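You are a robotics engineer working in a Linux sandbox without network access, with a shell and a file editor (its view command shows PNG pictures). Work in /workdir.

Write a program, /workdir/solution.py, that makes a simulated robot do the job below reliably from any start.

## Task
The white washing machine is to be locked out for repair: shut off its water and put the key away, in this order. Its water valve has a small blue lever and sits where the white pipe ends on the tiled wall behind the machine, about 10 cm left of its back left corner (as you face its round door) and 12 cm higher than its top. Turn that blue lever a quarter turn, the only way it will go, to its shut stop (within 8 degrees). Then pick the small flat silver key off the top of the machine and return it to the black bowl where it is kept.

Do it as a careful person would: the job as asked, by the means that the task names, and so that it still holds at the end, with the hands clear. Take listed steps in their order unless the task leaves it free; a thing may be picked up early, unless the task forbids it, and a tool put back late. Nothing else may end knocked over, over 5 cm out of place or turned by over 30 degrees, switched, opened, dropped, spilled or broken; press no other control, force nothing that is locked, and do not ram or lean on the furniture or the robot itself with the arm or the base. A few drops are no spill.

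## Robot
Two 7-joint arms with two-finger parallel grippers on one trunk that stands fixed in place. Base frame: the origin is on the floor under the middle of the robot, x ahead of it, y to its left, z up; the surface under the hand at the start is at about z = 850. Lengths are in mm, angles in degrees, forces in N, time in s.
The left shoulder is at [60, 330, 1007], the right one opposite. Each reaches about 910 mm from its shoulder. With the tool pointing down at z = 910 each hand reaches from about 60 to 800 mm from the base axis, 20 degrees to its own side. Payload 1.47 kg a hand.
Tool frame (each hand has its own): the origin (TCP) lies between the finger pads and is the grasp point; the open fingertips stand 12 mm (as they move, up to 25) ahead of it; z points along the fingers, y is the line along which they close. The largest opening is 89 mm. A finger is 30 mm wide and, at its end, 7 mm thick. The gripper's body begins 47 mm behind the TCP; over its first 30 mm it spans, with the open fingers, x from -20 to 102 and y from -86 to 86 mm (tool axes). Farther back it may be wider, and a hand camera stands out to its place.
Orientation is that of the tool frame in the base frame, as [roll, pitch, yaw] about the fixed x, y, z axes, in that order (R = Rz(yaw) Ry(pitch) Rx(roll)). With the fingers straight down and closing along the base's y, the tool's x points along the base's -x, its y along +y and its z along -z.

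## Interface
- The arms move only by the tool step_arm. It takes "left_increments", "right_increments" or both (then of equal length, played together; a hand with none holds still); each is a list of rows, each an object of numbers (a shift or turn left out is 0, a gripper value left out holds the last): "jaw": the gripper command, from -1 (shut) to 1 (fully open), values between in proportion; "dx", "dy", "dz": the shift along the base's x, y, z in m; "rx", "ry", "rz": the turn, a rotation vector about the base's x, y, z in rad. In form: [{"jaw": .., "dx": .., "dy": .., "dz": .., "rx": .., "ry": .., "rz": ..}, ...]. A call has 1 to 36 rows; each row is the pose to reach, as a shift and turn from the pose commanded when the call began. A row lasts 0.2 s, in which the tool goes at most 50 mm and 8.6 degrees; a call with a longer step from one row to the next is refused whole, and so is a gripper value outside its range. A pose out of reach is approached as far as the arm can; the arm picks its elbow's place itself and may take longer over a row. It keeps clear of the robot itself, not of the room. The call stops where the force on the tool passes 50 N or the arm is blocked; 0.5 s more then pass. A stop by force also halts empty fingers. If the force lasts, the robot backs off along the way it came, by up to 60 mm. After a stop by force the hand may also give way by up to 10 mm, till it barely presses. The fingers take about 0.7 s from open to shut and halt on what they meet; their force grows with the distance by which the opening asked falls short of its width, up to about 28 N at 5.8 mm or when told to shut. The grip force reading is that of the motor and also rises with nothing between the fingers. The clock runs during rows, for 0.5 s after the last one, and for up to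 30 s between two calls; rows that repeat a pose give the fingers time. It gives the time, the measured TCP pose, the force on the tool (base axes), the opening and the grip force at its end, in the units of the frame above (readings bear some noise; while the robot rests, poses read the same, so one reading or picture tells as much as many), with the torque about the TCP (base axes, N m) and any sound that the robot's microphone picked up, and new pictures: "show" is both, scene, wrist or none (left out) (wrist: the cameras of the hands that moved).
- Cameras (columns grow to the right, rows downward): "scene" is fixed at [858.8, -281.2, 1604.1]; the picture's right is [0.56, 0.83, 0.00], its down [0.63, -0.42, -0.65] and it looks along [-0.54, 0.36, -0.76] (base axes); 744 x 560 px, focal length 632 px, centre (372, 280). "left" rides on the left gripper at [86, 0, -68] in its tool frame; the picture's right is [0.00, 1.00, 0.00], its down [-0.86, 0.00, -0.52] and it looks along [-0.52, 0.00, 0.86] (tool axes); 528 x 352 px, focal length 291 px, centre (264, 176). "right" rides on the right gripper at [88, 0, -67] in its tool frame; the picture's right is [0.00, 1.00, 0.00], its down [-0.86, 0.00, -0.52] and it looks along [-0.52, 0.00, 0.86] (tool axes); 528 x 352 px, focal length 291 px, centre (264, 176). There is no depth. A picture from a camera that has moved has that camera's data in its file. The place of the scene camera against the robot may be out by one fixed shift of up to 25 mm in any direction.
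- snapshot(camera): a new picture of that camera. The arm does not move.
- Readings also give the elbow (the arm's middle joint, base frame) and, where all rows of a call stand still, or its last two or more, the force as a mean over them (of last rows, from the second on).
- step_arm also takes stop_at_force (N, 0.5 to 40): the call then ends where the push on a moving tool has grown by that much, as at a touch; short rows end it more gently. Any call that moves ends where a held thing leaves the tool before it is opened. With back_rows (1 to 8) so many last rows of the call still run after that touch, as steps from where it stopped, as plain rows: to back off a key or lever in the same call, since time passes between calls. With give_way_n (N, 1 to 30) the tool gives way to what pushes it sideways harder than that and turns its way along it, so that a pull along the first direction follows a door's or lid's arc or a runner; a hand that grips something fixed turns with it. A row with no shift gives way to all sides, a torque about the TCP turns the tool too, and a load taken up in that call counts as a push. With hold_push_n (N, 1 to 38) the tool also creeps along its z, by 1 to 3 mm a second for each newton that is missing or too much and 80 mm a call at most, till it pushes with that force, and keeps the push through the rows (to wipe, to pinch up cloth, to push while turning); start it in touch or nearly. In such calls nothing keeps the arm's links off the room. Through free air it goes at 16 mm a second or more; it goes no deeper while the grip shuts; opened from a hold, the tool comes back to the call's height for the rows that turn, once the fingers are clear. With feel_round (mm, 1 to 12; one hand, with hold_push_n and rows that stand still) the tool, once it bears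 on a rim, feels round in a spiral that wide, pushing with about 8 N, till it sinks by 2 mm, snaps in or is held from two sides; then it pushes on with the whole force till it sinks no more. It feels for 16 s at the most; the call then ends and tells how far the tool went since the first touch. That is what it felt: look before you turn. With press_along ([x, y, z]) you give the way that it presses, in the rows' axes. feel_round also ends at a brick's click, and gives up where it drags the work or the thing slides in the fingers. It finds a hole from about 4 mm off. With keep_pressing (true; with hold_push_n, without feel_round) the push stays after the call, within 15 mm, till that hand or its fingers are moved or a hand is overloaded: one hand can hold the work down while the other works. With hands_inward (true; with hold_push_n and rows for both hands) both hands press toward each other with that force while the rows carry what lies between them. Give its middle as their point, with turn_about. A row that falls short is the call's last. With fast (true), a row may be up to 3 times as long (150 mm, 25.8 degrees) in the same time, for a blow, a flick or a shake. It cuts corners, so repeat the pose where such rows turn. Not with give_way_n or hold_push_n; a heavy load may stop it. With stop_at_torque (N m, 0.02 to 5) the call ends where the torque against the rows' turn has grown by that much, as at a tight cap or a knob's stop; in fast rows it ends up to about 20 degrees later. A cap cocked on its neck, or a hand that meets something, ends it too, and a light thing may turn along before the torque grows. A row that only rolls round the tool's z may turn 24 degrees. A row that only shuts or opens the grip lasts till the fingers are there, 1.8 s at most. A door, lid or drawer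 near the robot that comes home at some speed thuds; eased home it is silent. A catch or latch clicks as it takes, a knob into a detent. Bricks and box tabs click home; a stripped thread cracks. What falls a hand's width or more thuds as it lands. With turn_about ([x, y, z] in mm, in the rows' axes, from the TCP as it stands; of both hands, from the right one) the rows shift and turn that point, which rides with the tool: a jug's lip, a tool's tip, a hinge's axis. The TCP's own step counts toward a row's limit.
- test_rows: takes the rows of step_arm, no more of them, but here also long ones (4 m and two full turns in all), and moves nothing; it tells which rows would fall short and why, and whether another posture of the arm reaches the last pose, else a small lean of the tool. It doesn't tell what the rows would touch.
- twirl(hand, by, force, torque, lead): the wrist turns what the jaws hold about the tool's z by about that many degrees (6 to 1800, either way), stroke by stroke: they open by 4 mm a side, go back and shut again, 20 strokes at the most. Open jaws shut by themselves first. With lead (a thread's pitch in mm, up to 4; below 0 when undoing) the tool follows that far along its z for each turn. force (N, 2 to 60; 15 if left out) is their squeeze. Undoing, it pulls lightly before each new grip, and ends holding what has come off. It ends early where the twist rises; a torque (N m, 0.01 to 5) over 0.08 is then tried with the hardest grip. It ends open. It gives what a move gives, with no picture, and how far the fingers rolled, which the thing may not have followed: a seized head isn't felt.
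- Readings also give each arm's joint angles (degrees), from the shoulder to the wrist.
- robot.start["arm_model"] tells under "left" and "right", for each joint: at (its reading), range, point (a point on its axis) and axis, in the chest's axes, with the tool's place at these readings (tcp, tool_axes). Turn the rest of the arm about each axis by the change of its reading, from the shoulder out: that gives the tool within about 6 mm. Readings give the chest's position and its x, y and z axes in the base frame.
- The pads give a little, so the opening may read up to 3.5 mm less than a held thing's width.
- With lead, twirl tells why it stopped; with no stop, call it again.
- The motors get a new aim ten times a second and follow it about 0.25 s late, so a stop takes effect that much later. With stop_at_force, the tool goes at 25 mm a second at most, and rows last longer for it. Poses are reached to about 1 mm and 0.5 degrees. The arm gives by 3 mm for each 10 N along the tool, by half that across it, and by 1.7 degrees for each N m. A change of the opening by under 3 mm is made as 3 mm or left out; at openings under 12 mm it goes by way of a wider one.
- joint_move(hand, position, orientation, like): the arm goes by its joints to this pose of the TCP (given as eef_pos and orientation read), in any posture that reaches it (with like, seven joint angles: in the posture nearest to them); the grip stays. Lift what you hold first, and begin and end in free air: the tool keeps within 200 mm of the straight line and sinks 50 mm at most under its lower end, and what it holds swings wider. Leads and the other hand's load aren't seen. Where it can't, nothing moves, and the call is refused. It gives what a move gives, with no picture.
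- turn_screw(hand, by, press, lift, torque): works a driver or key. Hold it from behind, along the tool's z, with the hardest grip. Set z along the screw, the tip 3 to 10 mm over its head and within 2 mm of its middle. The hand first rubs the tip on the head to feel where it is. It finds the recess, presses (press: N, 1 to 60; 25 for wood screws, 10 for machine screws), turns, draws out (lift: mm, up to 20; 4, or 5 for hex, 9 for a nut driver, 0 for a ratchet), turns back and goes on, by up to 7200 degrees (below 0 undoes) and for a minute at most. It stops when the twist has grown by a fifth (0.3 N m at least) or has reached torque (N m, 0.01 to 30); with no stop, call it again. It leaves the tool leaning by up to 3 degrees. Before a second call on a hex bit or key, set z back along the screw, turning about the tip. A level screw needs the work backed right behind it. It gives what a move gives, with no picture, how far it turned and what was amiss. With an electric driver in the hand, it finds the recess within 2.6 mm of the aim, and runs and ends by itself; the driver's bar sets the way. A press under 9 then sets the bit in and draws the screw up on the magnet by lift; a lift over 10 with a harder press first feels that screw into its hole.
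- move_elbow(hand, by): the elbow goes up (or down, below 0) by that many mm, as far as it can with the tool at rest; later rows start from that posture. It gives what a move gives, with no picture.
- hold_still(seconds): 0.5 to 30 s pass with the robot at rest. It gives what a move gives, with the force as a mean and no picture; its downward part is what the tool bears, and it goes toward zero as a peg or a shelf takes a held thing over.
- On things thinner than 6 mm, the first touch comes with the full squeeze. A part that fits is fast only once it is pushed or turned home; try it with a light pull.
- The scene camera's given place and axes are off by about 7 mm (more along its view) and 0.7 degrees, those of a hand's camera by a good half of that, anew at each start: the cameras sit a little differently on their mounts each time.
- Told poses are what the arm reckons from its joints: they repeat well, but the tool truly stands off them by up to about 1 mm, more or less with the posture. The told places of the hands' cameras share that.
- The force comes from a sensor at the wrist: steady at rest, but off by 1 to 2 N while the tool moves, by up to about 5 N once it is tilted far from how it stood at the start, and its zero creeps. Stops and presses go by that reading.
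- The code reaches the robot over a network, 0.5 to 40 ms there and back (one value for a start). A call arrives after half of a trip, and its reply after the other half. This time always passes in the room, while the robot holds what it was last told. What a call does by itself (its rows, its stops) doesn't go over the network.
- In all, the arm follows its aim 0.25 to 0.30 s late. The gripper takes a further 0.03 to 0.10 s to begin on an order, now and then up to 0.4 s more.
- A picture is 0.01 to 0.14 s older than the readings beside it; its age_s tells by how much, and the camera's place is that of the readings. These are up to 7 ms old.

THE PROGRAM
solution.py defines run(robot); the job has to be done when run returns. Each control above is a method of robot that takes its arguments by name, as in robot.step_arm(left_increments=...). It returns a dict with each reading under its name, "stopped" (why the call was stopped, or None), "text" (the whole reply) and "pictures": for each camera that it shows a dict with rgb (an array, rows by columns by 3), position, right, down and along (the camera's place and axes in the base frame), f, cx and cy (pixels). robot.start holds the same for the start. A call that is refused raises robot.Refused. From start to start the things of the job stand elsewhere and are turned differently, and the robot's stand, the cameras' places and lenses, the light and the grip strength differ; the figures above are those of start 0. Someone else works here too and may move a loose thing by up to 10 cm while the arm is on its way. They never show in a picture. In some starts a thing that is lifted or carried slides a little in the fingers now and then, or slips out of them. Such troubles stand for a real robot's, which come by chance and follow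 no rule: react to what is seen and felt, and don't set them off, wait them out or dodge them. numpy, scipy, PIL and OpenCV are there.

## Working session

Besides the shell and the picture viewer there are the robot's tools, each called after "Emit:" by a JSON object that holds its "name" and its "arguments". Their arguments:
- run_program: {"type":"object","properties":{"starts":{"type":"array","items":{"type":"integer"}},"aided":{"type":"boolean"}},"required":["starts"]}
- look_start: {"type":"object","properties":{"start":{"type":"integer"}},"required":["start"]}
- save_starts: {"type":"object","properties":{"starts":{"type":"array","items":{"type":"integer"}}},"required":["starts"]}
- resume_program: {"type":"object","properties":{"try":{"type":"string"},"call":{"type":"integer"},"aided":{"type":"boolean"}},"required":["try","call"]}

Start 0 reads:
t: 0.0
left_eef_pos: [329.9, 210.1, 1145.5]
left_orientation: [180.0, 0.0, -180.0]
left_force: [0.0, 0.0, 0.0]
left_wrist_torque: [0.0, 0.0, 0.0]
left_gripper_width: 89.0
left_finger_force: 0.1
left_joint angles: [64.1, -37.7, -24.4, 116.4, -14.8, 98.5, -137.8]
left_elbow: [17.9, 467.1, 1268.0]
right_eef_pos: [384.9, -72.6, 1200.4]
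right_orientation: [-180.0, 0.0, -180.0]
right_force: [0.0, 0.0, 0.0]
right_wrist_torque: [0.0, 0.0, 0.0]
right_gripper_width: 89.0
right_finger_force: 0.1
right_joint angles: [33.0, -6.8, 4.8, 85.5, 0.5, 101.3, -142.1]
right_elbow: [72.1, -317.0, 1304.0]
chest position: [-0.1, -0.1, 1007.1]
chest axes: [[1.0, 0.0004, 0.0], [-0.0004, 1.0, 0.0], [0.0, 0.0, 1.0]]
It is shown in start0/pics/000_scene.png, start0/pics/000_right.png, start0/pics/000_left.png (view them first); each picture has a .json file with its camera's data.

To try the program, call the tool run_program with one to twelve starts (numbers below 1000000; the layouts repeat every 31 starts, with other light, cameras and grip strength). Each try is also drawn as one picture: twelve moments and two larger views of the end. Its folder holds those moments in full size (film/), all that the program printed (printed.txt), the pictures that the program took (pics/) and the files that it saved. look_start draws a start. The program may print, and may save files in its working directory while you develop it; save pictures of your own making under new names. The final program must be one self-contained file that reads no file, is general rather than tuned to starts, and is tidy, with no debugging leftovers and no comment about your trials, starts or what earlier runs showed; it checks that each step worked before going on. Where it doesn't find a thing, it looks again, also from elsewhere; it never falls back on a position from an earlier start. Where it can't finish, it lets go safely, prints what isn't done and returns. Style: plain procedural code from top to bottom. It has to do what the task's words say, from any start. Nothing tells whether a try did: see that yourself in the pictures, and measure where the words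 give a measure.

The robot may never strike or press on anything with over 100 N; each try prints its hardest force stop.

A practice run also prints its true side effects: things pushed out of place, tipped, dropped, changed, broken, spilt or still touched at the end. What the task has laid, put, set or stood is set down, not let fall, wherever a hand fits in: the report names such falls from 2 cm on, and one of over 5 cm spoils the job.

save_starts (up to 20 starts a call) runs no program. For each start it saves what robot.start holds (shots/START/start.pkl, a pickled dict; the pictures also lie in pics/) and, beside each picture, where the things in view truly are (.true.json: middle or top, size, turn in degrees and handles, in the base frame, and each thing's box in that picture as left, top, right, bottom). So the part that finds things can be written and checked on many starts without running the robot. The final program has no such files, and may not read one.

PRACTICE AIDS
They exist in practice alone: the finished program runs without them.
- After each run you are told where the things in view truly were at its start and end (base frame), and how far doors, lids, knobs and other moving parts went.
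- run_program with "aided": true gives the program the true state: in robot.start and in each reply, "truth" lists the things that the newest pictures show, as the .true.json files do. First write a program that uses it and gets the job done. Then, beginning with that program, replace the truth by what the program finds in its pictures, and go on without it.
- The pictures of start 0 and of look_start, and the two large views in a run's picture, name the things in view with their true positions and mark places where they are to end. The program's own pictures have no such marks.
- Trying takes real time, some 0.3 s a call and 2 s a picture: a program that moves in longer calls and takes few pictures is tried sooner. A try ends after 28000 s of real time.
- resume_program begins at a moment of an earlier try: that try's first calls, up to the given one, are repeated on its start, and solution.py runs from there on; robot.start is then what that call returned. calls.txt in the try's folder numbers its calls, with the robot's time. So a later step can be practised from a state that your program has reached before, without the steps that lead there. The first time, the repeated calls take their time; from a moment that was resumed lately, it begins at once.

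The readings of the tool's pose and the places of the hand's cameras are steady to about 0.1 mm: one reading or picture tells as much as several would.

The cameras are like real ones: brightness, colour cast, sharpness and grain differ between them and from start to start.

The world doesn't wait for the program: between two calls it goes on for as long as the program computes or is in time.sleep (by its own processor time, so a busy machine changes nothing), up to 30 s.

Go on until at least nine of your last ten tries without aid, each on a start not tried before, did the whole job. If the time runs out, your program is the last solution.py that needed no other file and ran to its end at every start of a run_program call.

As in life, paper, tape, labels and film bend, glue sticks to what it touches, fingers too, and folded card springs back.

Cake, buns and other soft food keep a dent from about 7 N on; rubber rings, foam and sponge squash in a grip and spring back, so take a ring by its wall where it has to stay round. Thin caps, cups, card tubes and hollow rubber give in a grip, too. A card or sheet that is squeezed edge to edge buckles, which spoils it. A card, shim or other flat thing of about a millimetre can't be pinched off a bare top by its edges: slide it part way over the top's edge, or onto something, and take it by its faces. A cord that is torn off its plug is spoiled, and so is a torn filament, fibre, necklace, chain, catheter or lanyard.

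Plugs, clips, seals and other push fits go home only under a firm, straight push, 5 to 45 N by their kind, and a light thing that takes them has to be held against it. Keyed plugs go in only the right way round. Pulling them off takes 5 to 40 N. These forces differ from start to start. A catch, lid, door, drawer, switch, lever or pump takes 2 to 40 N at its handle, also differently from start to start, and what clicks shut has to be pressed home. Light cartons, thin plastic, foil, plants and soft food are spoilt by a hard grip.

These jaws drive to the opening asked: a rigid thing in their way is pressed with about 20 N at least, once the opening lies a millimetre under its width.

```bash
cd /workdir; ls -laR . | head -50; cat start0/pics/*.json
```

```text
.:
total 16
drwxr-xr-x  4 agent agent 4096 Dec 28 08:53 .
drwxr-xr-x 22 root  root  4096 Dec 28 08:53 ..
drwxr-xr-x  2 agent agent 4096 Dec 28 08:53 pics
drwxr-xr-x  3 agent agent 4096 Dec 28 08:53 start0

./pics:
total 8
drwxr-xr-x 2 agent agent 4096 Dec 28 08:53 .
drwxr-xr-x 4 agent agent 4096 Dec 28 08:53 ..

./start0:
total 12
drwxr-xr-x 3 agent agent 4096 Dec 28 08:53 .
drwxr-xr-x 4 agent agent 4096 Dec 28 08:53 ..
drwxr-xr-x 2 agent agent 4096 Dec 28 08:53 pics

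./start0/pics:
total 1044
drwxr-xr-x 2 agent agent   4096 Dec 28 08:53 .
drwxr-xr-x 3 agent agent   4096 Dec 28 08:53 ..
-rw-r--r-- 1 agent agent    195 Jan  1  1970 000_left.json
-rw-r--r-- 1 agent agent 273912 Jan  1  1970 000_left.png
-rw-r--r-- 1 agent agent    192 Jan  1  1970 000_right.json
-rw-r--r-- 1 agent agent 255441 Jan  1  1970 000_right.png
-rw-r--r-- 1 agent agent    194 Jan  1  1970 000_scene.json
-rw-r--r-- 1 agent agent 512195 Jan  1  1970 000_scene.png
{"position": [243.3, 210.0, 1213.8], "right": [0.0005, 1.0, -0.0001], "down": [0.8558, -0.0004, 0.5172], "along": [0.5172, -0.0004, -0.8558], "f": 291.2, "cx": 264.0, "cy": 176.0, "age_s": 0.029}{"position": [297.5, -71.4, 1268.0], "right": [0.0005, 1.0, -0.0009], "down": [0.8553, -0.0, 0.5181], "along": [0.5181, -0.0009, -0.8553], "f": 291.2, "cx": 264.0, "cy": 176.0, "age_s": 0.054}{"position": [858.8, -281.2, 1604.1], "right": [0.5559, 0.8312, 0.0], "down": [0.6319, -0.4226, -0.6497], "along": [-0.54, 0.3612, -0.7602], "f": 631.8, "cx": 372.0, "cy": 280.0, "age_s": 0.028}
```

View /workdir/start0/pics/000_scene.png

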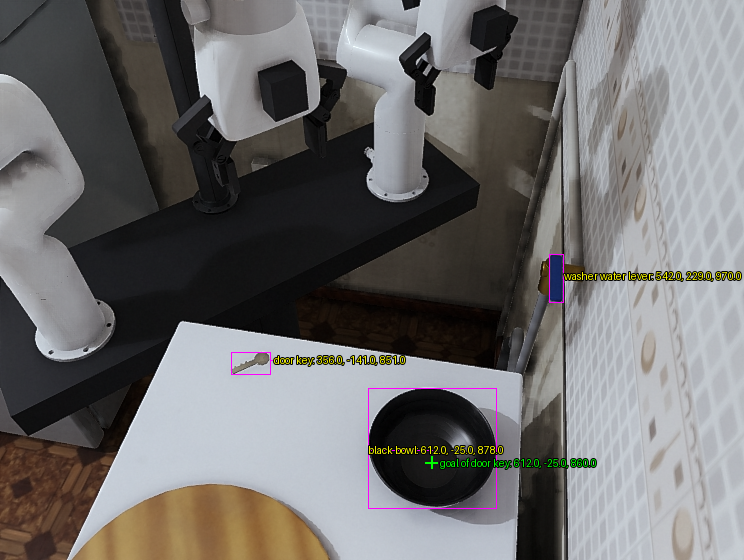

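View /workdir/start0/pics/000_right.png

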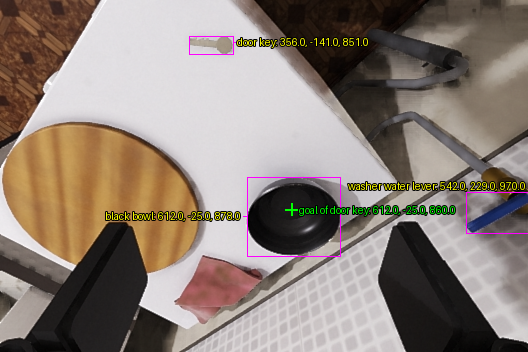

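View /workdir/start0/pics/000_left.png

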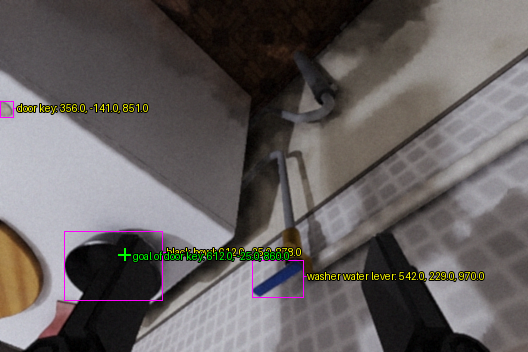

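Emit:
{"name": "save_starts", "arguments": {"starts": [0,1,2,3,4,5,6,7,8,9,10,11,12,13,14,15,16,17,18,19]}}

```text
shots/0: start.pkl, pics/000_scene.true.json, pics/000_right.true.json, pics/000_left.true.json
shots/1: start.pkl, pics/000_scene.true.json, pics/000_right.true.json, pics/000_left.true.json
shots/2: start.pkl, pics/000_scene.true.json, pics/000_right.true.json, pics/000_left.true.json
shots/3: start.pkl, pics/000_scene.true.json, pics/000_right.true.json, pics/000_left.true.json
shots/4: start.pkl, pics/000_scene.true.json, pics/000_right.true.json, pics/000_left.true.json
shots/5: start.pkl, pics/000_scene.true.json, pics/000_right.true.json, pics/000_left.true.json
shots/6: start.pkl, pics/000_scene.true.json, pics/000_right.true.json, pics/000_left.true.json
shots/7: start.pkl, pics/000_scene.true.json, pics/000_right.true.json, pics/000_left.true.json
shots/8: start.pkl, pics/000_scene.true.json, pics/000_right.true.json, pics/000_left.true.json
shots/9: start.pkl, pics/000_scene.true.json, pics/000_right.true.json, pics/000_left.true.json
shots/10: start.pkl, pics/000_scene.true.json, pics/000_right.true.json, pics/000_left.true.json
shots/11: start.pkl, pics/000_scene.true.json, pics/000_right.true.json, pics/000_left.true.json
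shots/12: start.pkl, pics/000_scene.true.json, pics/000_right.true.json, pics/000_left.true.json
shots/13: start.pkl, pics/000_scene.true.json, pics/000_right.true.json, pics/000_left.true.json
shots/14: start.pkl, pics/000_scene.true.json, pics/000_right.true.json, pics/000_left.true.json
shots/15: start.pkl, pics/000_scene.true.json, pics/000_right.true.json, pics/000_left.true.json
shots/16: start.pkl, pics/000_scene.true.json, pics/000_right.true.json, pics/000_left.true.json
shots/17: start.pkl, pics/000_scene.true.json, pics/000_right.true.json, pics/000_left.true.json
shots/18: start.pkl, pics/000_scene.true.json, pics/000_right.true.json, pics/000_left.true.json
shots/19: start.pkl, pics/000_scene.true.json, pics/000_right.true.json, pics/000_left.true.json
```

```bash
cd /workdir; ls -R shots | head -40; nproc; free -g; python3 -c "import cv2,scipy,numpy,sys;print(cv2.__version__,scipy.__version__,numpy.__version__,sys.version)"; pip list 2>/dev/null
```

```text
shots:
0
1
10
11
12
13
14
15
16
17
18
19
2
3
4
5
6
7
8
9

shots/0:
pics
start.pkl

shots/0/pics:
000_left.json
000_left.png
000_left.true.json
000_right.json
000_right.png
000_right.true.json
000_scene.json
000_scene.png
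000_scene.true.json

shots/1:
pics
start.pkl
2
               total        used        free      shared  buff/cache   available
Mem:               3           0           3           0           0           3
Swap:              0           0           0
4.12.0 1.16.1 2.3.5 3.13.15 (main, Aug  5 2026, 12:25:43) [GCC 15.3.0]
```

Emit:
{"name": "save_starts", "arguments": {"starts": [20,21,22,23,24,25,26,27,28,29,30,31,32,33,34,35,36,37,38,39]}}

```text
shots/20: start.pkl, pics/000_scene.true.json, pics/000_right.true.json, pics/000_left.true.json
shots/21: start.pkl, pics/000_scene.true.json, pics/000_right.true.json, pics/000_left.true.json
shots/22: start.pkl, pics/000_scene.true.json, pics/000_right.true.json, pics/000_left.true.json
shots/23: start.pkl, pics/000_scene.true.json, pics/000_right.true.json, pics/000_left.true.json
shots/24: start.pkl, pics/000_scene.true.json, pics/000_right.true.json, pics/000_left.true.json
shots/25: start.pkl, pics/000_scene.true.json, pics/000_right.true.json, pics/000_left.true.json
shots/26: start.pkl, pics/000_scene.true.json, pics/000_right.true.json, pics/000_left.true.json
shots/27: start.pkl, pics/000_scene.true.json, pics/000_right.true.json, pics/000_left.true.json
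shots/28: start.pkl, pics/000_scene.true.json, pics/000_right.true.json, pics/000_left.true.json
shots/29: start.pkl, pics/000_scene.true.json, pics/000_right.true.json, pics/000_left.true.json
shots/30: start.pkl, pics/000_scene.true.json, pics/000_right.true.json, pics/000_left.true.json
shots/31: start.pkl, pics/000_scene.true.json, pics/000_right.true.json, pics/000_left.true.json
shots/32: start.pkl, pics/000_scene.true.json, pics/000_right.true.json, pics/000_left.true.json
shots/33: start.pkl, pics/000_scene.true.json, pics/000_right.true.json, pics/000_left.true.json
shots/34: start.pkl, pics/000_scene.true.json, pics/000_right.true.json, pics/000_left.true.json
shots/35: start.pkl, pics/000_scene.true.json, pics/000_right.true.json, pics/000_left.true.json
shots/36: start.pkl, pics/000_scene.true.json, pics/000_right.true.json, pics/000_left.true.json
shots/37: start.pkl, pics/000_scene.true.json, pics/000_right.true.json, pics/000_left.true.json
shots/38: start.pkl, pics/000_scene.true.json, pics/000_right.true.json, pics/000_left.true.json
shots/39: start.pkl, pics/000_scene.true.json, pics/000_right.true.json, pics/000_left.true.json
```

```bash
cd /workdir; cat shots/0/pics/000_scene.true.json; echo; python3 -c "
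import pickle
s=pickle.load(open('shots/0/start.pkl','rb'))
for k,v in s.items():
    if k=='pictures':
        for c,p in v.items(): print(c,{a:(b if a!='rgb' else b.shape) for a,b in p.items()})
    else: print(k,repr(v))
"
```

```text
{"time_s": 0.0, "things": [{"name": "washer water lever", "centre": [542.0, 229.0, 970.0], "handles": [[555.0, 216.0, 970.0]], "moves": "turns", "axis": [0.0, 0.0, 1.0], "pivot": [520.0, 251.0, 970.0], "now": 90.0, "shut_open": [0.0, 90.0], "box": [549, 254, 563, 302]}, {"name": "door key", "centre": [356.0, -141.0, 851.0], "size": [56.0, 21.0, 2.0], "yaw": -95.0, "tilt": 0, "foot_top_z": [850.0, 852.0], "box": [231, 352, 270, 374]}, {"name": "black bowl", "centre": [612.0, -25.0, 878.0], "size": [150.0, 146.0, 56.0], "yaw": -45.0, "tilt": 0, "foot_top_z": [850.0, 906.0], "box": [368, 388, 496, 508]}]}
stopped None
text 't: 0.0\nleft_eef_pos: [329.9, 210.1, 1145.5]\nleft_orientation: [180.0, 0.0, -180.0]\nleft_force: [0.0, 0.0, 0.0]\nleft_wrist_torque: [0.0, 0.0, 0.0]\nleft_gripper_width: 89.0\nleft_finger_force: 0.1\nleft_joint angles: [64.1, -37.7, -24.4, 116.4, -14.8, 98.5, -137.8]\nleft_elbow: [17.9, 467.1, 1268.0]\nright_eef_pos: [384.9, -72.6, 1200.4]\nright_orientation: [-180.0, 0.0, -180.0]\nright_force: [0.0, 0.0, 0.0]\nright_wrist_torque: [0.0, 0.0, 0.0]\nright_gripper_width: 89.0\nright_finger_force: 0.1\nright_joint angles: [33.0, -6.8, 4.8, 85.5, 0.5, 101.3, -142.1]\nright_elbow: [72.1, -317.0, 1304.0]\nchest position: [-0.1, -0.1, 1007.1]\nchest axes: [[1.0, 0.0004, 0.0], [-0.0004, 1.0, 0.0], [0.0, 0.0, 1.0]]'
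t 0.0
left_eef_pos [329.9, 210.1, 1145.5]
left_orientation [180.0, 0.0, -180.0]
left_force [0.0, 0.0, 0.0]
left_wrist_torque [0.0, 0.0, 0.0]
left_gripper_width 89.0
left_finger_force 0.1
left_joint angles [64.1, -37.7, -24.4, 116.4, -14.8, 98.5, -137.8]
left_elbow [17.9, 467.1, 1268.0]
right_eef_pos [384.9, -72.6, 1200.4]
right_orientation [-180.0, 0.0, -180.0]
right_force [0.0, 0.0, 0.0]
right_wrist_torque [0.0, 0.0, 0.0]
right_gripper_width 89.0
right_finger_force 0.1
right_joint angles [33.0, -6.8, 4.8, 85.5, 0.5, 101.3, -142.1]
right_elbow [72.1, -317.0, 1304.0]
chest position [-0.1, -0.1, 1007.1]
chest axes [[1.0, 0.0004, 0.0], [-0.0004, 1.0, 0.0], [0.0, 0.0, 1.0]]
scene {'position': array([ 858.8, -281.2, 1604.1]), 'right': array([0.5559, 0.8312, 0.    ]), 'down': array([ 0.6319, -0.4226, -0.6497]), 'along': array([-0.54  ,  0.3612, -0.7602]), 'f': 631.8, 'cx': 372.0, 'cy': 280.0, 'age_s': 0.028, 'rgb': (560, 744, 3)}
right {'position': array([ 297.5,  -71.4, 1268. ]), 'right': array([ 5.e-04,  1.e+00, -9.e-04]), 'down': array([ 0.8553, -0.    ,  0.5181]), 'along': array([ 0.5181, -0.0009, -0.8553]), 'f': 291.2, 'cx': 264.0, 'cy': 176.0, 'age_s': 0.054, 'rgb': (352, 528, 3)}
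left {'position': array([ 243.3,  210. , 1213.8]), 'right': array([ 5.e-04,  1.e+00, -1.e-04]), 'down': array([ 8.558e-01, -4.000e-04,  5.172e-01]), 'along': array([ 5.172e-01, -4.000e-04, -8.558e-01]), 'f': 291.2, 'cx': 264.0, 'cy': 176.0, 'age_s': 0.029, 'rgb': (352, 528, 3)}
arm_model {'left': {'at': [64.12, -37.68, -24.37, 116.43, -14.76, 98.45, -137.82], 'range': [[-175.0, 175.0], [-116.0, 118.0], [-175.0, 175.0], [-3.0, 181.0], [-175.0, 175.0], [-95.0, 178.0], [-175.0, 175.0]], 'point': [[60.0, 330.0, 0.0], [60.0, 330.0, 0.0], [-18.2, 491.1, 231.9], [17.9, 466.5, 261.1], [274.0, 261.0, 385.4], [274.0, 261.0, 385.4], [330.3, 210.0, 288.3]], 'axis': [[0.0, 0.0, -1.0], [0.8997, 0.4364, 0.0], [0.2668, -0.5499, -0.7915], [0.6771, 0.6914, -0.2522], [-0.7329, 0.6644, -0.1463], [0.6716, 0.7409, -0.0001], [0.0006, -0.0005, 1.0]], 'slides': [False, False, False, False, False, False, False], 'tcp': [330.2, 210.0, 138.5], 'tool_axes': [[-1.0, 0.0002, 0.0006], [0.0002, 1.0, 0.0005], [-0.0006, 0.0005, -1.0]]}, 'right': {'at': [33.03, -6.8, 4.78, 85.47, 0.55, 101.29, -142.12], 'range': [[-175.0, 175.0], [-116.0, 118.0], [-175.0, 175.0], [-3.0, 181.0], [-175.0, 175.0], [-95.0, 178.0], [-175.0, 175.0]], 'point': [[60.0, -330.0, 0.0], [60.0, -330.0, 0.0], [30.9, -348.9, 290.9], [72.1, -316.9, 297.1], [324.7, -119.4, 440.3], [324.7, -119.4, 440.3], [384.7, -72.7, 343.3]], 'axis': [[0.0, 0.0, 1.0], [-0.545, 0.8384, 0.0], [-0.0993, -0.0645, 0.993], [-0.6125, 0.7904, -0.0099], [0.7739, 0.6022, 0.196], [-0.614, 0.7893, -0.0005], [0.0006, -0.0002, -1.0]], 'slides': [False, False, False, False, False, False, False], 'tcp': [384.8, -72.8, 193.5], 'tool_axes': [[-1.0, 0.0, -0.0006], [0.0, 1.0, -0.0002], [0.0006, -0.0002, -1.0]]}}
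```

```bash
cd /workdir; cat > tab.py <<'E'
import json,pickle,numpy as np,sys
for i in range(40):
    s=pickle.load(open(f'shots/{i}/start.pkl','rb'))
    T={}
    for c in ('scene','left','right'):
        for t in json.load(open(f'shots/{i}/pics/000_{c}.true.json'))['things']:
            T.setdefault(t['name'],t); T[t['name']].setdefault('cams',[]).append(c[0])
    l=T.get('washer water lever');k=T.get('door key');b=T.get('black bowl')
    d=np.array(l['handles'][0])-l['pivot']
    print(i,'piv',l['pivot'],'ang %.0f len %.0f'%(np.degrees(np.arctan2(d[1],d[0])),np.linalg.norm(d)),l['axis'],l['now'],''.join(l['cams']),'| key',k['centre'],k['yaw'],k['size'],''.join(k['cams']),'| bowl',b['centre'],b['size'],''.join(b['cams']),[n for n in T if n not in('washer water lever','door key','black bowl')])
    print('      ',s['left_eef_pos'],s['left_orientation'],s['right_eef_pos'],s['pictures']['scene']['position'],s['pictures']['scene']['along'],s['pictures']['scene']['f'],s['pictures']['left']['f'],s['pictures']['right']['f'], s['chest position'])
E
python3 tab.py
cat > mont.py <<'E'
import cv2,numpy as np,sys
def mont(ims,cols,scale=1):
    h=max(i.shape[0] for i in ims);w=max(i.shape[1] for i in ims)
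    rows=(len(ims)+cols-1)//cols
    M=np.zeros((rows*h,cols*w,3),np.uint8)
    for k,i in enumerate(ims): M[k//cols*h:k//cols*h+i.shape[0],k%cols*w:k%cols*w+i.shape[1]]=i
    return cv2.resize(M,None,fx=scale,fy=scale,interpolation=cv2.INTER_AREA if scale<1 else cv2.INTER_CUBIC)
if __name__=='__main__':
    for n,r in enumerate([range(0,12),range(12,24),range(24,36)]):
        ims=[]
        for i in r:
            im=cv2.imread(f'shots/{i}/pics/000_scene.png');cv2.putText(im,str(i),(10,40),0,1.3,(0,255,255),3);ims.append(im)
        cv2.imwrite(f'pics/m{n}.png',mont(ims,4,0.62))
E
python3 mont.py
```

```text
0 piv [520.0, 251.0, 970.0] ang -45 len 49 [0.0, 0.0, 1.0] 90.0 slr | key [356.0, -141.0, 851.0] -95.0 [56.0, 21.0, 2.0] slr | bowl [612.0, -25.0, 878.0] [150.0, 146.0, 56.0] slr []
       [329.9, 210.1, 1145.5] [180.0, 0.0, -180.0] [384.9, -72.6, 1200.4] [ 858.8 -281.2 1604.1] [-0.54    0.3612 -0.7602] 631.8 291.2 291.2 [-0.1, -0.1, 1007.1]
1 piv [520.0, 251.0, 970.0] ang -45 len 49 [0.0, 0.0, 1.0] 90.0 slr | key [281.0, -206.0, 851.0] -7.0 [56.0, 21.0, 2.0] slr | bowl [612.0, -25.0, 878.0] [150.0, 146.0, 56.0] slr ['washing machine soap drawer', 'round wooden board']
       [332.3, 208.4, 1148.7] [-179.9, 0.1, -179.8] [370.5, -127.6, 1146.1] [ 815.5 -374.8 1629. ] [-0.513   0.4115 -0.7533] 667.6 291.2 291.2 [-0.1, 0.0, 1007.1]
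2 piv [520.0, 251.0, 970.0] ang -45 len 49 [0.0, 0.0, 1.0] 90.0 slr | key [395.0, -89.0, 851.0] -50.0 [56.0, 21.0, 2.0] slr | bowl [612.0, -25.0, 878.0] [150.0, 146.0, 56.0] slr ['round wooden board', 'pink rag', 'washing machine soap drawer']
       [304.4, 247.8, 1218.1] [-180.0, 0.0, -179.9] [528.0, -78.1, 1123.1] [ 751.5 -330.3 1637.1] [-0.3751  0.5237 -0.7649] 639.4 291.2 291.2 [0.0, -0.1, 1006.7]
3 piv [520.0, 251.0, 970.0] ang -45 len 49 [0.0, 0.0, 1.0] 90.0 slr | key [333.0, -185.0, 851.0] -81.0 [56.0, 21.0, 2.0] slr | bowl [563.0, 55.0, 878.0] [150.0, 146.0, 56.0] slr []
       [339.9, 193.4, 1161.5] [179.9, 0.0, -180.0] [388.6, -44.5, 1203.8] [ 751.2 -237.5 1683.1] [-0.4627  0.3076 -0.8314] 701.6 291.2 291.2 [-0.0, -0.0, 1007.1]
4 piv [520.0, 251.0, 970.0] ang -45 len 49 [0.0, 0.0, 1.0] 90.0 slr | key [486.0, -71.0, 851.0] -50.0 [56.0, 21.0, 2.0] slr | bowl [612.0, -25.0, 878.0] [150.0, 146.0, 56.0] slr ['washing machine soap drawer']
       [332.5, 207.0, 1202.8] [180.0, 0.0, -179.9] [377.0, -106.5, 1146.7] [ 643.7 -400.3 1612. ] [-0.3049  0.5803 -0.7552] 716.3 291.2 291.2 [-0.1, -0.0, 1007.1]
5 piv [520.0, 322.0, 970.0] ang -45 len 49 [0.0, 0.0, 1.0] 90.0 slr | key [404.0, -58.0, 851.0] -15.0 [56.0, 21.0, 2.0] slr | bowl [612.0, 46.0, 878.0] [150.0, 146.0, 56.0] slr []
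       [413.3, 345.1, 1131.2] [-180.0, 0.0, -179.9] [320.6, -6.4, 1198.7] [ 865.8 -233.1 1581.3] [-0.5525  0.3826 -0.7405] 651.6 291.2 291.2 [0.0, 0.1, 1007.1]
6 piv [484.0, 216.0, 970.0] ang -45 len 51 [0.0, 0.0, 1.0] 90.0 slr | key [346.0, -195.0, 851.0] 78.0 [56.0, 21.0, 2.0] slr | bowl [539.0, 27.0, 878.0] [150.0, 146.0, 56.0] slr []
       [317.2, 230.9, 1210.9] [179.9, 0.0, 180.0] [382.2, -82.1, 1184.8] [ 829.5 -304.4 1563.1] [-0.6011  0.376  -0.7052] 688.8 291.2 291.2 [-0.1, -0.0, 1007.0]
7 piv [520.0, 251.0, 970.0] ang -45 len 49 [0.0, 0.0, 1.0] 90.0 slr | key [348.0, -173.0, 851.0] -148.0 [56.0, 21.0, 2.0] slr | bowl [612.0, -25.0, 878.0] [150.0, 146.0, 56.0] slr ['washing machine soap drawer']
       [347.0, 181.7, 1181.5] [-180.0, 0.1, -179.9] [381.4, -88.1, 1135.7] [ 722.  -500.8 1572.4] [-0.4418  0.5863 -0.6791] 749.4 291.2 291.2 [-0.2, -0.1, 1006.8]
8 piv [520.0, 251.0, 970.0] ang -45 len 49 [0.0, 0.0, 1.0] 90.0 slr | key [404.0, -175.0, 851.0] 106.0 [56.0, 21.0, 2.0] slr | bowl [612.0, -25.0, 878.0] [150.0, 146.0, 56.0] slr []
       [309.0, 240.3, 1220.3] [-180.0, -0.1, 180.0] [386.4, -63.5, 1173.4] [ 825.9 -213.3 1654.6] [-0.5059  0.2811 -0.8155] 586.2 291.2 291.2 [-0.1, 0.1, 1007.1]
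9 piv [520.0, 251.0, 970.0] ang -45 len 49 [0.0, 0.0, 1.0] 90.0 slr | key [307.0, -235.0, 851.0] -119.0 [56.0, 21.0, 2.0] slr | bowl [612.0, -25.0, 878.0] [150.0, 146.0, 56.0] slr ['washing machine soap drawer']
       [314.9, 232.7, 1176.9] [-180.0, 0.0, -180.0] [377.2, -104.1, 1182.8] [ 723.4 -488.8 1619. ] [-0.4511  0.5322 -0.7164] 699.1 291.2 291.2 [0.0, 0.1, 1006.9]
10 piv [484.0, 216.0, 970.0] ang -44 len 50 [0.0, 0.0, 1.0] 90.0 slr | key [402.0, -75.0, 851.0] 105.0 [56.0, 21.0, 2.0] slr | bowl [532.0, 23.0, 878.0] [150.0, 146.0, 56.0] slr []
       [309.6, 239.8, 1157.3] [-180.0, 0.0, 180.0] [386.7, -61.2, 1124.8] [ 740.4 -300.6 1583.8] [-0.4895  0.441  -0.7523] 717.4 291.2 291.2 [0.0, 0.1, 1006.8]
11 piv [520.0, 251.0, 970.0] ang -45 len 49 [0.0, 0.0, 1.0] 90.0 slr | key [527.0, 78.0, 851.0] -6.0 [56.0, 21.0, 2.0] slr | bowl [612.0, -25.0, 878.0] [150.0, 146.0, 56.0] slr []
       [323.2, 221.8, 1202.3] [-179.8, 0.0, -179.9] [319.6, -23.1, 1177.6] [ 715.3 -277.3 1620.5] [-0.3558  0.4705 -0.8075] 627.6 291.2 291.2 [-0.1, 0.0, 1007.0]
12 piv [520.0, 251.0, 970.0] ang -45 len 49 [0.0, 0.0, 1.0] 90.0 slr | key [375.0, -146.0, 851.0] -74.0 [56.0, 21.0, 2.0] slr | bowl [612.0, -25.0, 878.0] [150.0, 146.0, 56.0] slr ['washing machine soap drawer']
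       [394.5, 242.7, 1143.4] [180.0, 0.0, 180.0] [380.4, -94.1, 1201.4] [ 880.7 -350.9 1541.5] [-0.5789  0.4406 -0.6862] 661.2 291.2 291.2 [-0.0, 0.0, 1006.9]
13 piv [520.0, 251.0, 970.0] ang -45 len 49 [0.0, 0.0, 1.0] 90.0 slr | key [464.0, -86.0, 851.0] 135.0 [56.0, 21.0, 2.0] slr | bowl [612.0, -25.0, 878.0] [150.0, 146.0, 56.0] slr ['round wooden board']
       [313.7, 234.0, 1191.8] [179.9, 0.0, 180.0] [460.4, -52.7, 1121.6] [ 944.8 -306.4 1466.7] [-0.6494  0.4415 -0.6192] 645.4 291.2 291.2 [-0.1, 0.1, 1007.0]
14 piv [520.0, 251.0, 970.0] ang -45 len 49 [0.0, 0.0, 1.0] 90.0 slr | key [413.0, -131.0, 851.0] -20.0 [56.0, 21.0, 2.0] slr | bowl [518.0, 8.0, 878.0] [150.0, 146.0, 56.0] slr []
       [336.6, 199.3, 1172.2] [180.0, 0.1, 179.9] [385.6, -68.1, 1140.6] [ 897.9 -352.7 1401. ] [-0.6755  0.5115 -0.5311] 767.9 291.2 291.2 [0.1, -0.1, 1007.1]
15 piv [520.0, 251.0, 970.0] ang -45 len 49 [0.0, 0.0, 1.0] 90.0 slr | key [454.0, -138.0, 851.0] 116.0 [56.0, 21.0, 2.0] slr | bowl [612.0, -25.0, 878.0] [150.0, 146.0, 56.0] slr ['washing machine soap drawer']
       [336.9, 200.1, 1196.1] [180.0, 0.0, 179.9] [373.3, -118.4, 1190.7] [ 634.7 -560.8 1501.5] [-0.2969  0.7311 -0.6143] 720.0 291.2 291.2 [0.0, -0.0, 1007.0]
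16 piv [484.0, 216.0, 970.0] ang -44 len 50 [0.0, 0.0, 1.0] 90.0 slr | key [443.0, -118.0, 851.0] -157.0 [56.0, 21.0, 2.0] slr | bowl [501.0, -12.0, 878.0] [150.0, 146.0, 56.0] slr ['washing machine soap drawer', 'round wooden board']
       [314.7, 232.7, 1222.2] [-179.9, 0.1, -180.0] [374.7, -112.3, 1141.7] [ 684.3 -729.7 1710.4] [-0.3142  0.7095 -0.6308] 769.3 291.2 291.2 [0.1, 0.2, 1007.0]
17 piv [520.0, 251.0, 970.0] ang -45 len 49 [0.0, 0.0, 1.0] 90.0 slr | key [442.0, -70.0, 851.0] -86.0 [56.0, 21.0, 2.0] slr | bowl [612.0, -25.0, 878.0] [150.0, 146.0, 56.0] slr ['washing machine soap drawer']
       [358.2, 293.2, 1136.4] [180.0, 0.0, -180.0] [458.3, -68.3, 1171.7] [ 791.2 -437.4 1509.8] [-0.4807  0.5875 -0.651 ] 716.1 291.2 291.2 [0.1, 0.0, 1007.0]
18 piv [484.0, 216.0, 970.0] ang -44 len 50 [0.0, 0.0, 1.0] 90.0 slr | key [320.0, -285.0, 851.0] 67.0 [56.0, 21.0, 2.0] slr | bowl [449.0, -68.0, 878.0] [150.0, 146.0, 56.0] slr ['washing machine soap drawer', 'round wooden board']
       [347.9, 179.8, 1201.0] [-180.0, 0.1, -179.9] [357.4, -160.0, 1153.1] [ 693.7 -453.1 1577.6] [-0.4853  0.5099 -0.7102] 663.0 291.2 291.2 [-0.0, -0.2, 1007.0]
19 piv [520.0, 251.0, 970.0] ang -45 len 49 [0.0, 0.0, 1.0] 90.0 slr | key [535.0, 75.0, 851.0] -128.0 [56.0, 21.0, 2.0] slr | bowl [612.0, -25.0, 878.0] [150.0, 146.0, 56.0] slr ['washing machine soap drawer']
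       [327.9, 214.7, 1184.3] [-180.0, 0.1, -179.9] [319.4, -24.5, 1146.3] [ 818.2 -212.2 1601.7] [-0.4699  0.3712 -0.8008] 608.7 291.2 291.2 [-0.1, -0.1, 1007.0]
20 piv [520.0, 251.0, 970.0] ang -45 len 49 [0.0, 0.0, 1.0] 90.0 slr | key [330.0, -264.0, 851.0] -123.0 [56.0, 21.0, 2.0] slr | bowl [420.0, -89.0, 878.0] [150.0, 146.0, 56.0] slr ['washing machine soap drawer']
       [328.8, 212.8, 1138.4] [-180.0, 0.0, -179.9] [364.1, -143.9, 1183.4] [ 716.  -531.9 1497.4] [-0.4862  0.6181 -0.6177] 660.3 291.2 291.2 [-0.1, -0.0, 1007.1]
21 piv [520.0, 251.0, 970.0] ang -45 len 49 [0.0, 0.0, 1.0] 90.0 slr | key [304.0, -250.0, 851.0] 150.0 [56.0, 21.0, 2.0] slr | bowl [612.0, -25.0, 878.0] [150.0, 146.0, 56.0] slr ['washing machine soap drawer']
       [347.8, 180.3, 1192.7] [-180.0, 0.0, -179.9] [380.9, -91.5, 1138.7] [ 741.5 -631.3 1470.4] [-0.4863  0.6861 -0.5411] 691.4 291.2 291.2 [0.0, -0.0, 1007.0]
22 piv [484.0, 216.0, 970.0] ang -44 len 50 [0.0, 0.0, 1.0] 90.0 slr | key [287.0, -168.0, 851.0] 1.0 [56.0, 21.0, 2.0] slr | bowl [429.0, -78.0, 878.0] [150.0, 146.0, 56.0] slr []
       [330.6, 209.7, 1145.5] [180.0, 0.0, -179.9] [372.3, -119.5, 1217.6] [ 620.5 -412.1 1627.5] [-0.389   0.5024 -0.7722] 716.1 291.2 291.2 [-0.1, 0.1, 1006.9]
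23 piv [520.0, 251.0, 970.0] ang -45 len 49 [0.0, 0.0, 1.0] 90.0 slr | key [428.0, -175.0, 851.0] -144.0 [56.0, 21.0, 2.0] slr | bowl [508.0, -23.0, 878.0] [150.0, 146.0, 56.0] slr ['washing machine soap drawer']
       [334.7, 203.0, 1204.1] [180.0, 0.0, -180.0] [376.1, -110.7, 1165.5] [ 809.8 -409.5 1460.1] [-0.5725  0.56   -0.5988] 703.8 291.2 291.2 [-0.0, -0.1, 1007.0]
24 piv [520.0, 251.0, 970.0] ang -45 len 49 [0.0, 0.0, 1.0] 90.0 slr | key [337.0, -132.0, 851.0] -90.0 [56.0, 21.0, 2.0] slr | bowl [511.0, 4.0, 878.0] [150.0, 146.0, 56.0] slr ['washing machine soap drawer', 'round wooden board']
       [331.2, 209.4, 1200.8] [-180.0, 0.0, 180.0] [380.3, -93.1, 1120.1] [ 719.5 -315.1 1630.3] [-0.4522  0.4341 -0.7792] 719.8 291.2 291.2 [0.1, 0.1, 1007.1]
25 piv [520.0, 251.0, 970.0] ang -45 len 49 [0.0, 0.0, 1.0] 90.0 slr | key [325.0, -204.0, 851.0] 97.0 [56.0, 21.0, 2.0] slr | bowl [612.0, -25.0, 878.0] [150.0, 146.0, 56.0] slr []
       [390.6, 247.6, 1119.4] [-180.0, 0.0, 180.0] [383.6, -76.5, 1136.2] [ 805.7 -342.7 1640.8] [-0.4993  0.387  -0.7752] 652.6 291.2 291.2 [0.1, 0.1, 1007.1]
26 piv [520.0, 251.0, 970.0] ang -45 len 49 [0.0, 0.0, 1.0] 90.0 slr | key [332.0, -242.0, 851.0] -16.0 [56.0, 21.0, 2.0] slr | bowl [542.0, 5.0, 878.0] [150.0, 146.0, 56.0] slr []
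       [320.1, 224.8, 1195.8] [180.0, -0.1, -180.0] [384.8, -70.4, 1151.7] [ 811.3 -417.8 1534.5] [-0.5772  0.4985 -0.6468] 664.2 291.2 291.2 [0.1, 0.0, 1007.0]
27 piv [520.0, 251.0, 970.0] ang -45 len 49 [0.0, 0.0, 1.0] 90.0 slr | key [467.0, -57.0, 851.0] -45.0 [56.0, 21.0, 2.0] slr | bowl [612.0, -25.0, 878.0] [150.0, 146.0, 56.0] slr ['washing machine soap drawer']
       [351.6, 301.0, 1127.9] [180.0, 0.0, -179.9] [377.6, -103.6, 1182.1] [ 833.7 -843.3 1570.2] [-0.3675  0.7942 -0.4839] 769.3 291.2 291.2 [-0.2, 0.1, 1006.9]
28 piv [520.0, 251.0, 970.0] ang -45 len 49 [0.0, 0.0, 1.0] 90.0 slr | key [467.0, -78.0, 851.0] -52.0 [56.0, 21.0, 2.0] slr | bowl [612.0, -25.0, 878.0] [150.0, 146.0, 56.0] slr ['washing machine soap drawer']
       [380.8, 263.3, 1155.7] [-179.9, 0.1, -179.9] [380.9, -91.5, 1168.9] [ 580.8 -470.3 1585.3] [-0.217   0.6715 -0.7085] 767.5 291.2 291.2 [-0.0, -0.0, 1007.0]
29 piv [520.0, 251.0, 970.0] ang -45 len 49 [0.0, 0.0, 1.0] 90.0 slr | key [401.0, -197.0, 851.0] 141.0 [56.0, 21.0, 2.0] slr | bowl [476.0, -29.0, 878.0] [150.0, 146.0, 56.0] slr []
       [310.1, 239.2, 1224.7] [180.0, 0.0, -180.0] [380.4, -93.9, 1225.8] [ 645.9 -410.  1610. ] [-0.3844  0.5387 -0.7497] 623.8 291.2 291.2 [-0.0, -0.2, 1006.9]
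30 piv [520.0, 251.0, 970.0] ang -45 len 49 [0.0, 0.0, 1.0] 90.0 slr | key [422.0, -66.0, 851.0] -56.0 [56.0, 21.0, 2.0] slr | bowl [535.0, 30.0, 878.0] [150.0, 146.0, 56.0] slr ['washing machine soap drawer']
       [322.3, 222.5, 1166.5] [180.0, 0.0, -180.0] [384.9, -72.6, 1186.5] [ 695.4 -338.5 1573.4] [-0.4223  0.5287 -0.7363] 769.3 291.2 291.2 [-0.0, -0.1, 1007.0]
31 piv [520.0, 251.0, 970.0] ang -45 len 49 [0.0, 0.0, 1.0] 90.0 slr | key [356.0, -141.0, 851.0] -95.0 [56.0, 21.0, 2.0] slr | bowl [612.0, -25.0, 878.0] [150.0, 146.0, 56.0] slr []
       [362.6, 287.5, 1148.8] [-180.0, -0.1, 180.0] [385.8, -66.1, 1204.4] [ 372.2 -665.9 1489.1] [-0.0054  0.8304 -0.5572] 758.2 291.2 291.2 [-0.1, 0.0, 1007.0]
32 piv [520.0, 251.0, 970.0] ang -45 len 49 [0.0, 0.0, 1.0] 90.0 slr | key [281.0, -206.0, 851.0] -7.0 [56.0, 21.0, 2.0] slr | bowl [612.0, -25.0, 878.0] [150.0, 146.0, 56.0] slr ['washing machine soap drawer', 'round wooden board']
       [316.0, 231.7, 1221.9] [-180.0, 0.0, 180.0] [371.7, -123.1, 1150.8] [ 605.3 -591.9 1602.9] [-0.3474  0.6728 -0.6531] 689.6 291.2 291.2 [-0.0, 0.0, 1007.1]
33 piv [520.0, 251.0, 970.0] ang -45 len 49 [0.0, 0.0, 1.0] 90.0 slr | key [395.0, -89.0, 851.0] -50.0 [56.0, 21.0, 2.0] slr | bowl [612.0, -25.0, 878.0] [150.0, 146.0, 56.0] slr ['washing machine soap drawer']
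       [335.4, 201.7, 1170.7] [-180.0, 0.0, -180.0] [385.7, -68.2, 1145.4] [ 769.2 -402.5 1578.7] [-0.459   0.5205 -0.72  ] 691.6 291.2 291.2 [0.1, 0.0, 1007.0]
34 piv [520.0, 251.0, 970.0] ang -45 len 49 [0.0, 0.0, 1.0] 90.0 slr | key [334.0, -185.0, 851.0] -81.0 [56.0, 21.0, 2.0] slr | bowl [563.0, 55.0, 878.0] [150.0, 146.0, 56.0] slr ['washing machine soap drawer']
       [308.5, 241.2, 1186.8] [-180.0, 0.0, 180.0] [380.0, -95.2, 1138.1] [ 787.2 -462.7 1517.5] [-0.5483  0.5714 -0.6107] 716.8 291.2 291.2 [0.0, -0.1, 1006.9]
35 piv [520.0, 251.0, 970.0] ang -45 len 49 [0.0, 0.0, 1.0] 90.0 slr | key [486.0, -71.0, 851.0] -50.0 [56.0, 21.0, 2.0] slr | bowl [612.0, -25.0, 878.0] [150.0, 146.0, 56.0] slr []
       [384.3, 258.1, 1145.9] [180.0, 0.0, -180.0] [385.1, -71.5, 1215.3] [ 872.9 -392.1 1465. ] [-0.5669  0.5507 -0.6127] 687.9 291.2 291.2 [0.1, 0.0, 1007.1]
36 piv [520.0, 322.0, 970.0] ang -45 len 49 [0.0, 0.0, 1.0] 90.0 slr | key [404.0, -58.0, 851.0] -15.0 [56.0, 21.0, 2.0] slr | bowl [612.0, 46.0, 878.0] [150.0, 146.0, 56.0] slr ['washing machine soap drawer']
       [328.5, 325.4, 1160.6] [180.0, 0.0, 179.9] [390.4, -19.1, 1172.1] [ 320.3 -625.9 1411.3] [ 0.0962  0.8755 -0.4736] 769.3 291.2 291.2 [0.1, 0.0, 1006.9]
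37 piv [484.0, 216.0, 970.0] ang -44 len 50 [0.0, 0.0, 1.0] 90.0 slr | key [346.0, -195.0, 851.0] 79.0 [56.0, 21.0, 2.0] slr | bowl [539.0, 27.0, 878.0] [150.0, 146.0, 56.0] slr ['round wooden board']
       [329.6, 211.5, 1147.5] [-180.0, 0.0, -179.9] [376.9, -105.2, 1118.8] [1012.4 -439.7 1834.2] [-0.5841  0.3702 -0.7224] 769.3 291.2 291.2 [0.1, -0.1, 1006.9]
38 piv [520.0, 251.0, 970.0] ang -45 len 49 [0.0, 0.0, 1.0] 90.0 slr | key [348.0, -173.0, 851.0] -148.0 [56.0, 21.0, 2.0] slr | bowl [612.0, -25.0, 878.0] [150.0, 146.0, 56.0] slr ['washing machine soap drawer', 'round wooden board']
       [322.1, 222.5, 1222.4] [-180.0, 0.0, 179.9] [377.0, -104.0, 1117.7] [ 749.8 -360.2 1653.6] [-0.4519  0.4329 -0.78  ] 638.7 291.2 291.2 [0.2, 0.0, 1007.0]
39 piv [520.0, 251.0, 970.0] ang -45 len 49 [0.0, 0.0, 1.0] 90.0 slr | key [404.0, -174.0, 851.0] 107.0 [56.0, 21.0, 2.0] slr | bowl [612.0, -25.0, 878.0] [150.0, 146.0, 56.0] slr []
       [346.6, 182.1, 1166.1] [180.0, 0.0, 180.0] [371.8, -119.8, 1214.1] [ 814.8 -440.9 1535.4] [-0.5273  0.5323 -0.6623] 701.8 291.2 291.2 [-0.0, -0.1, 1007.0]
```

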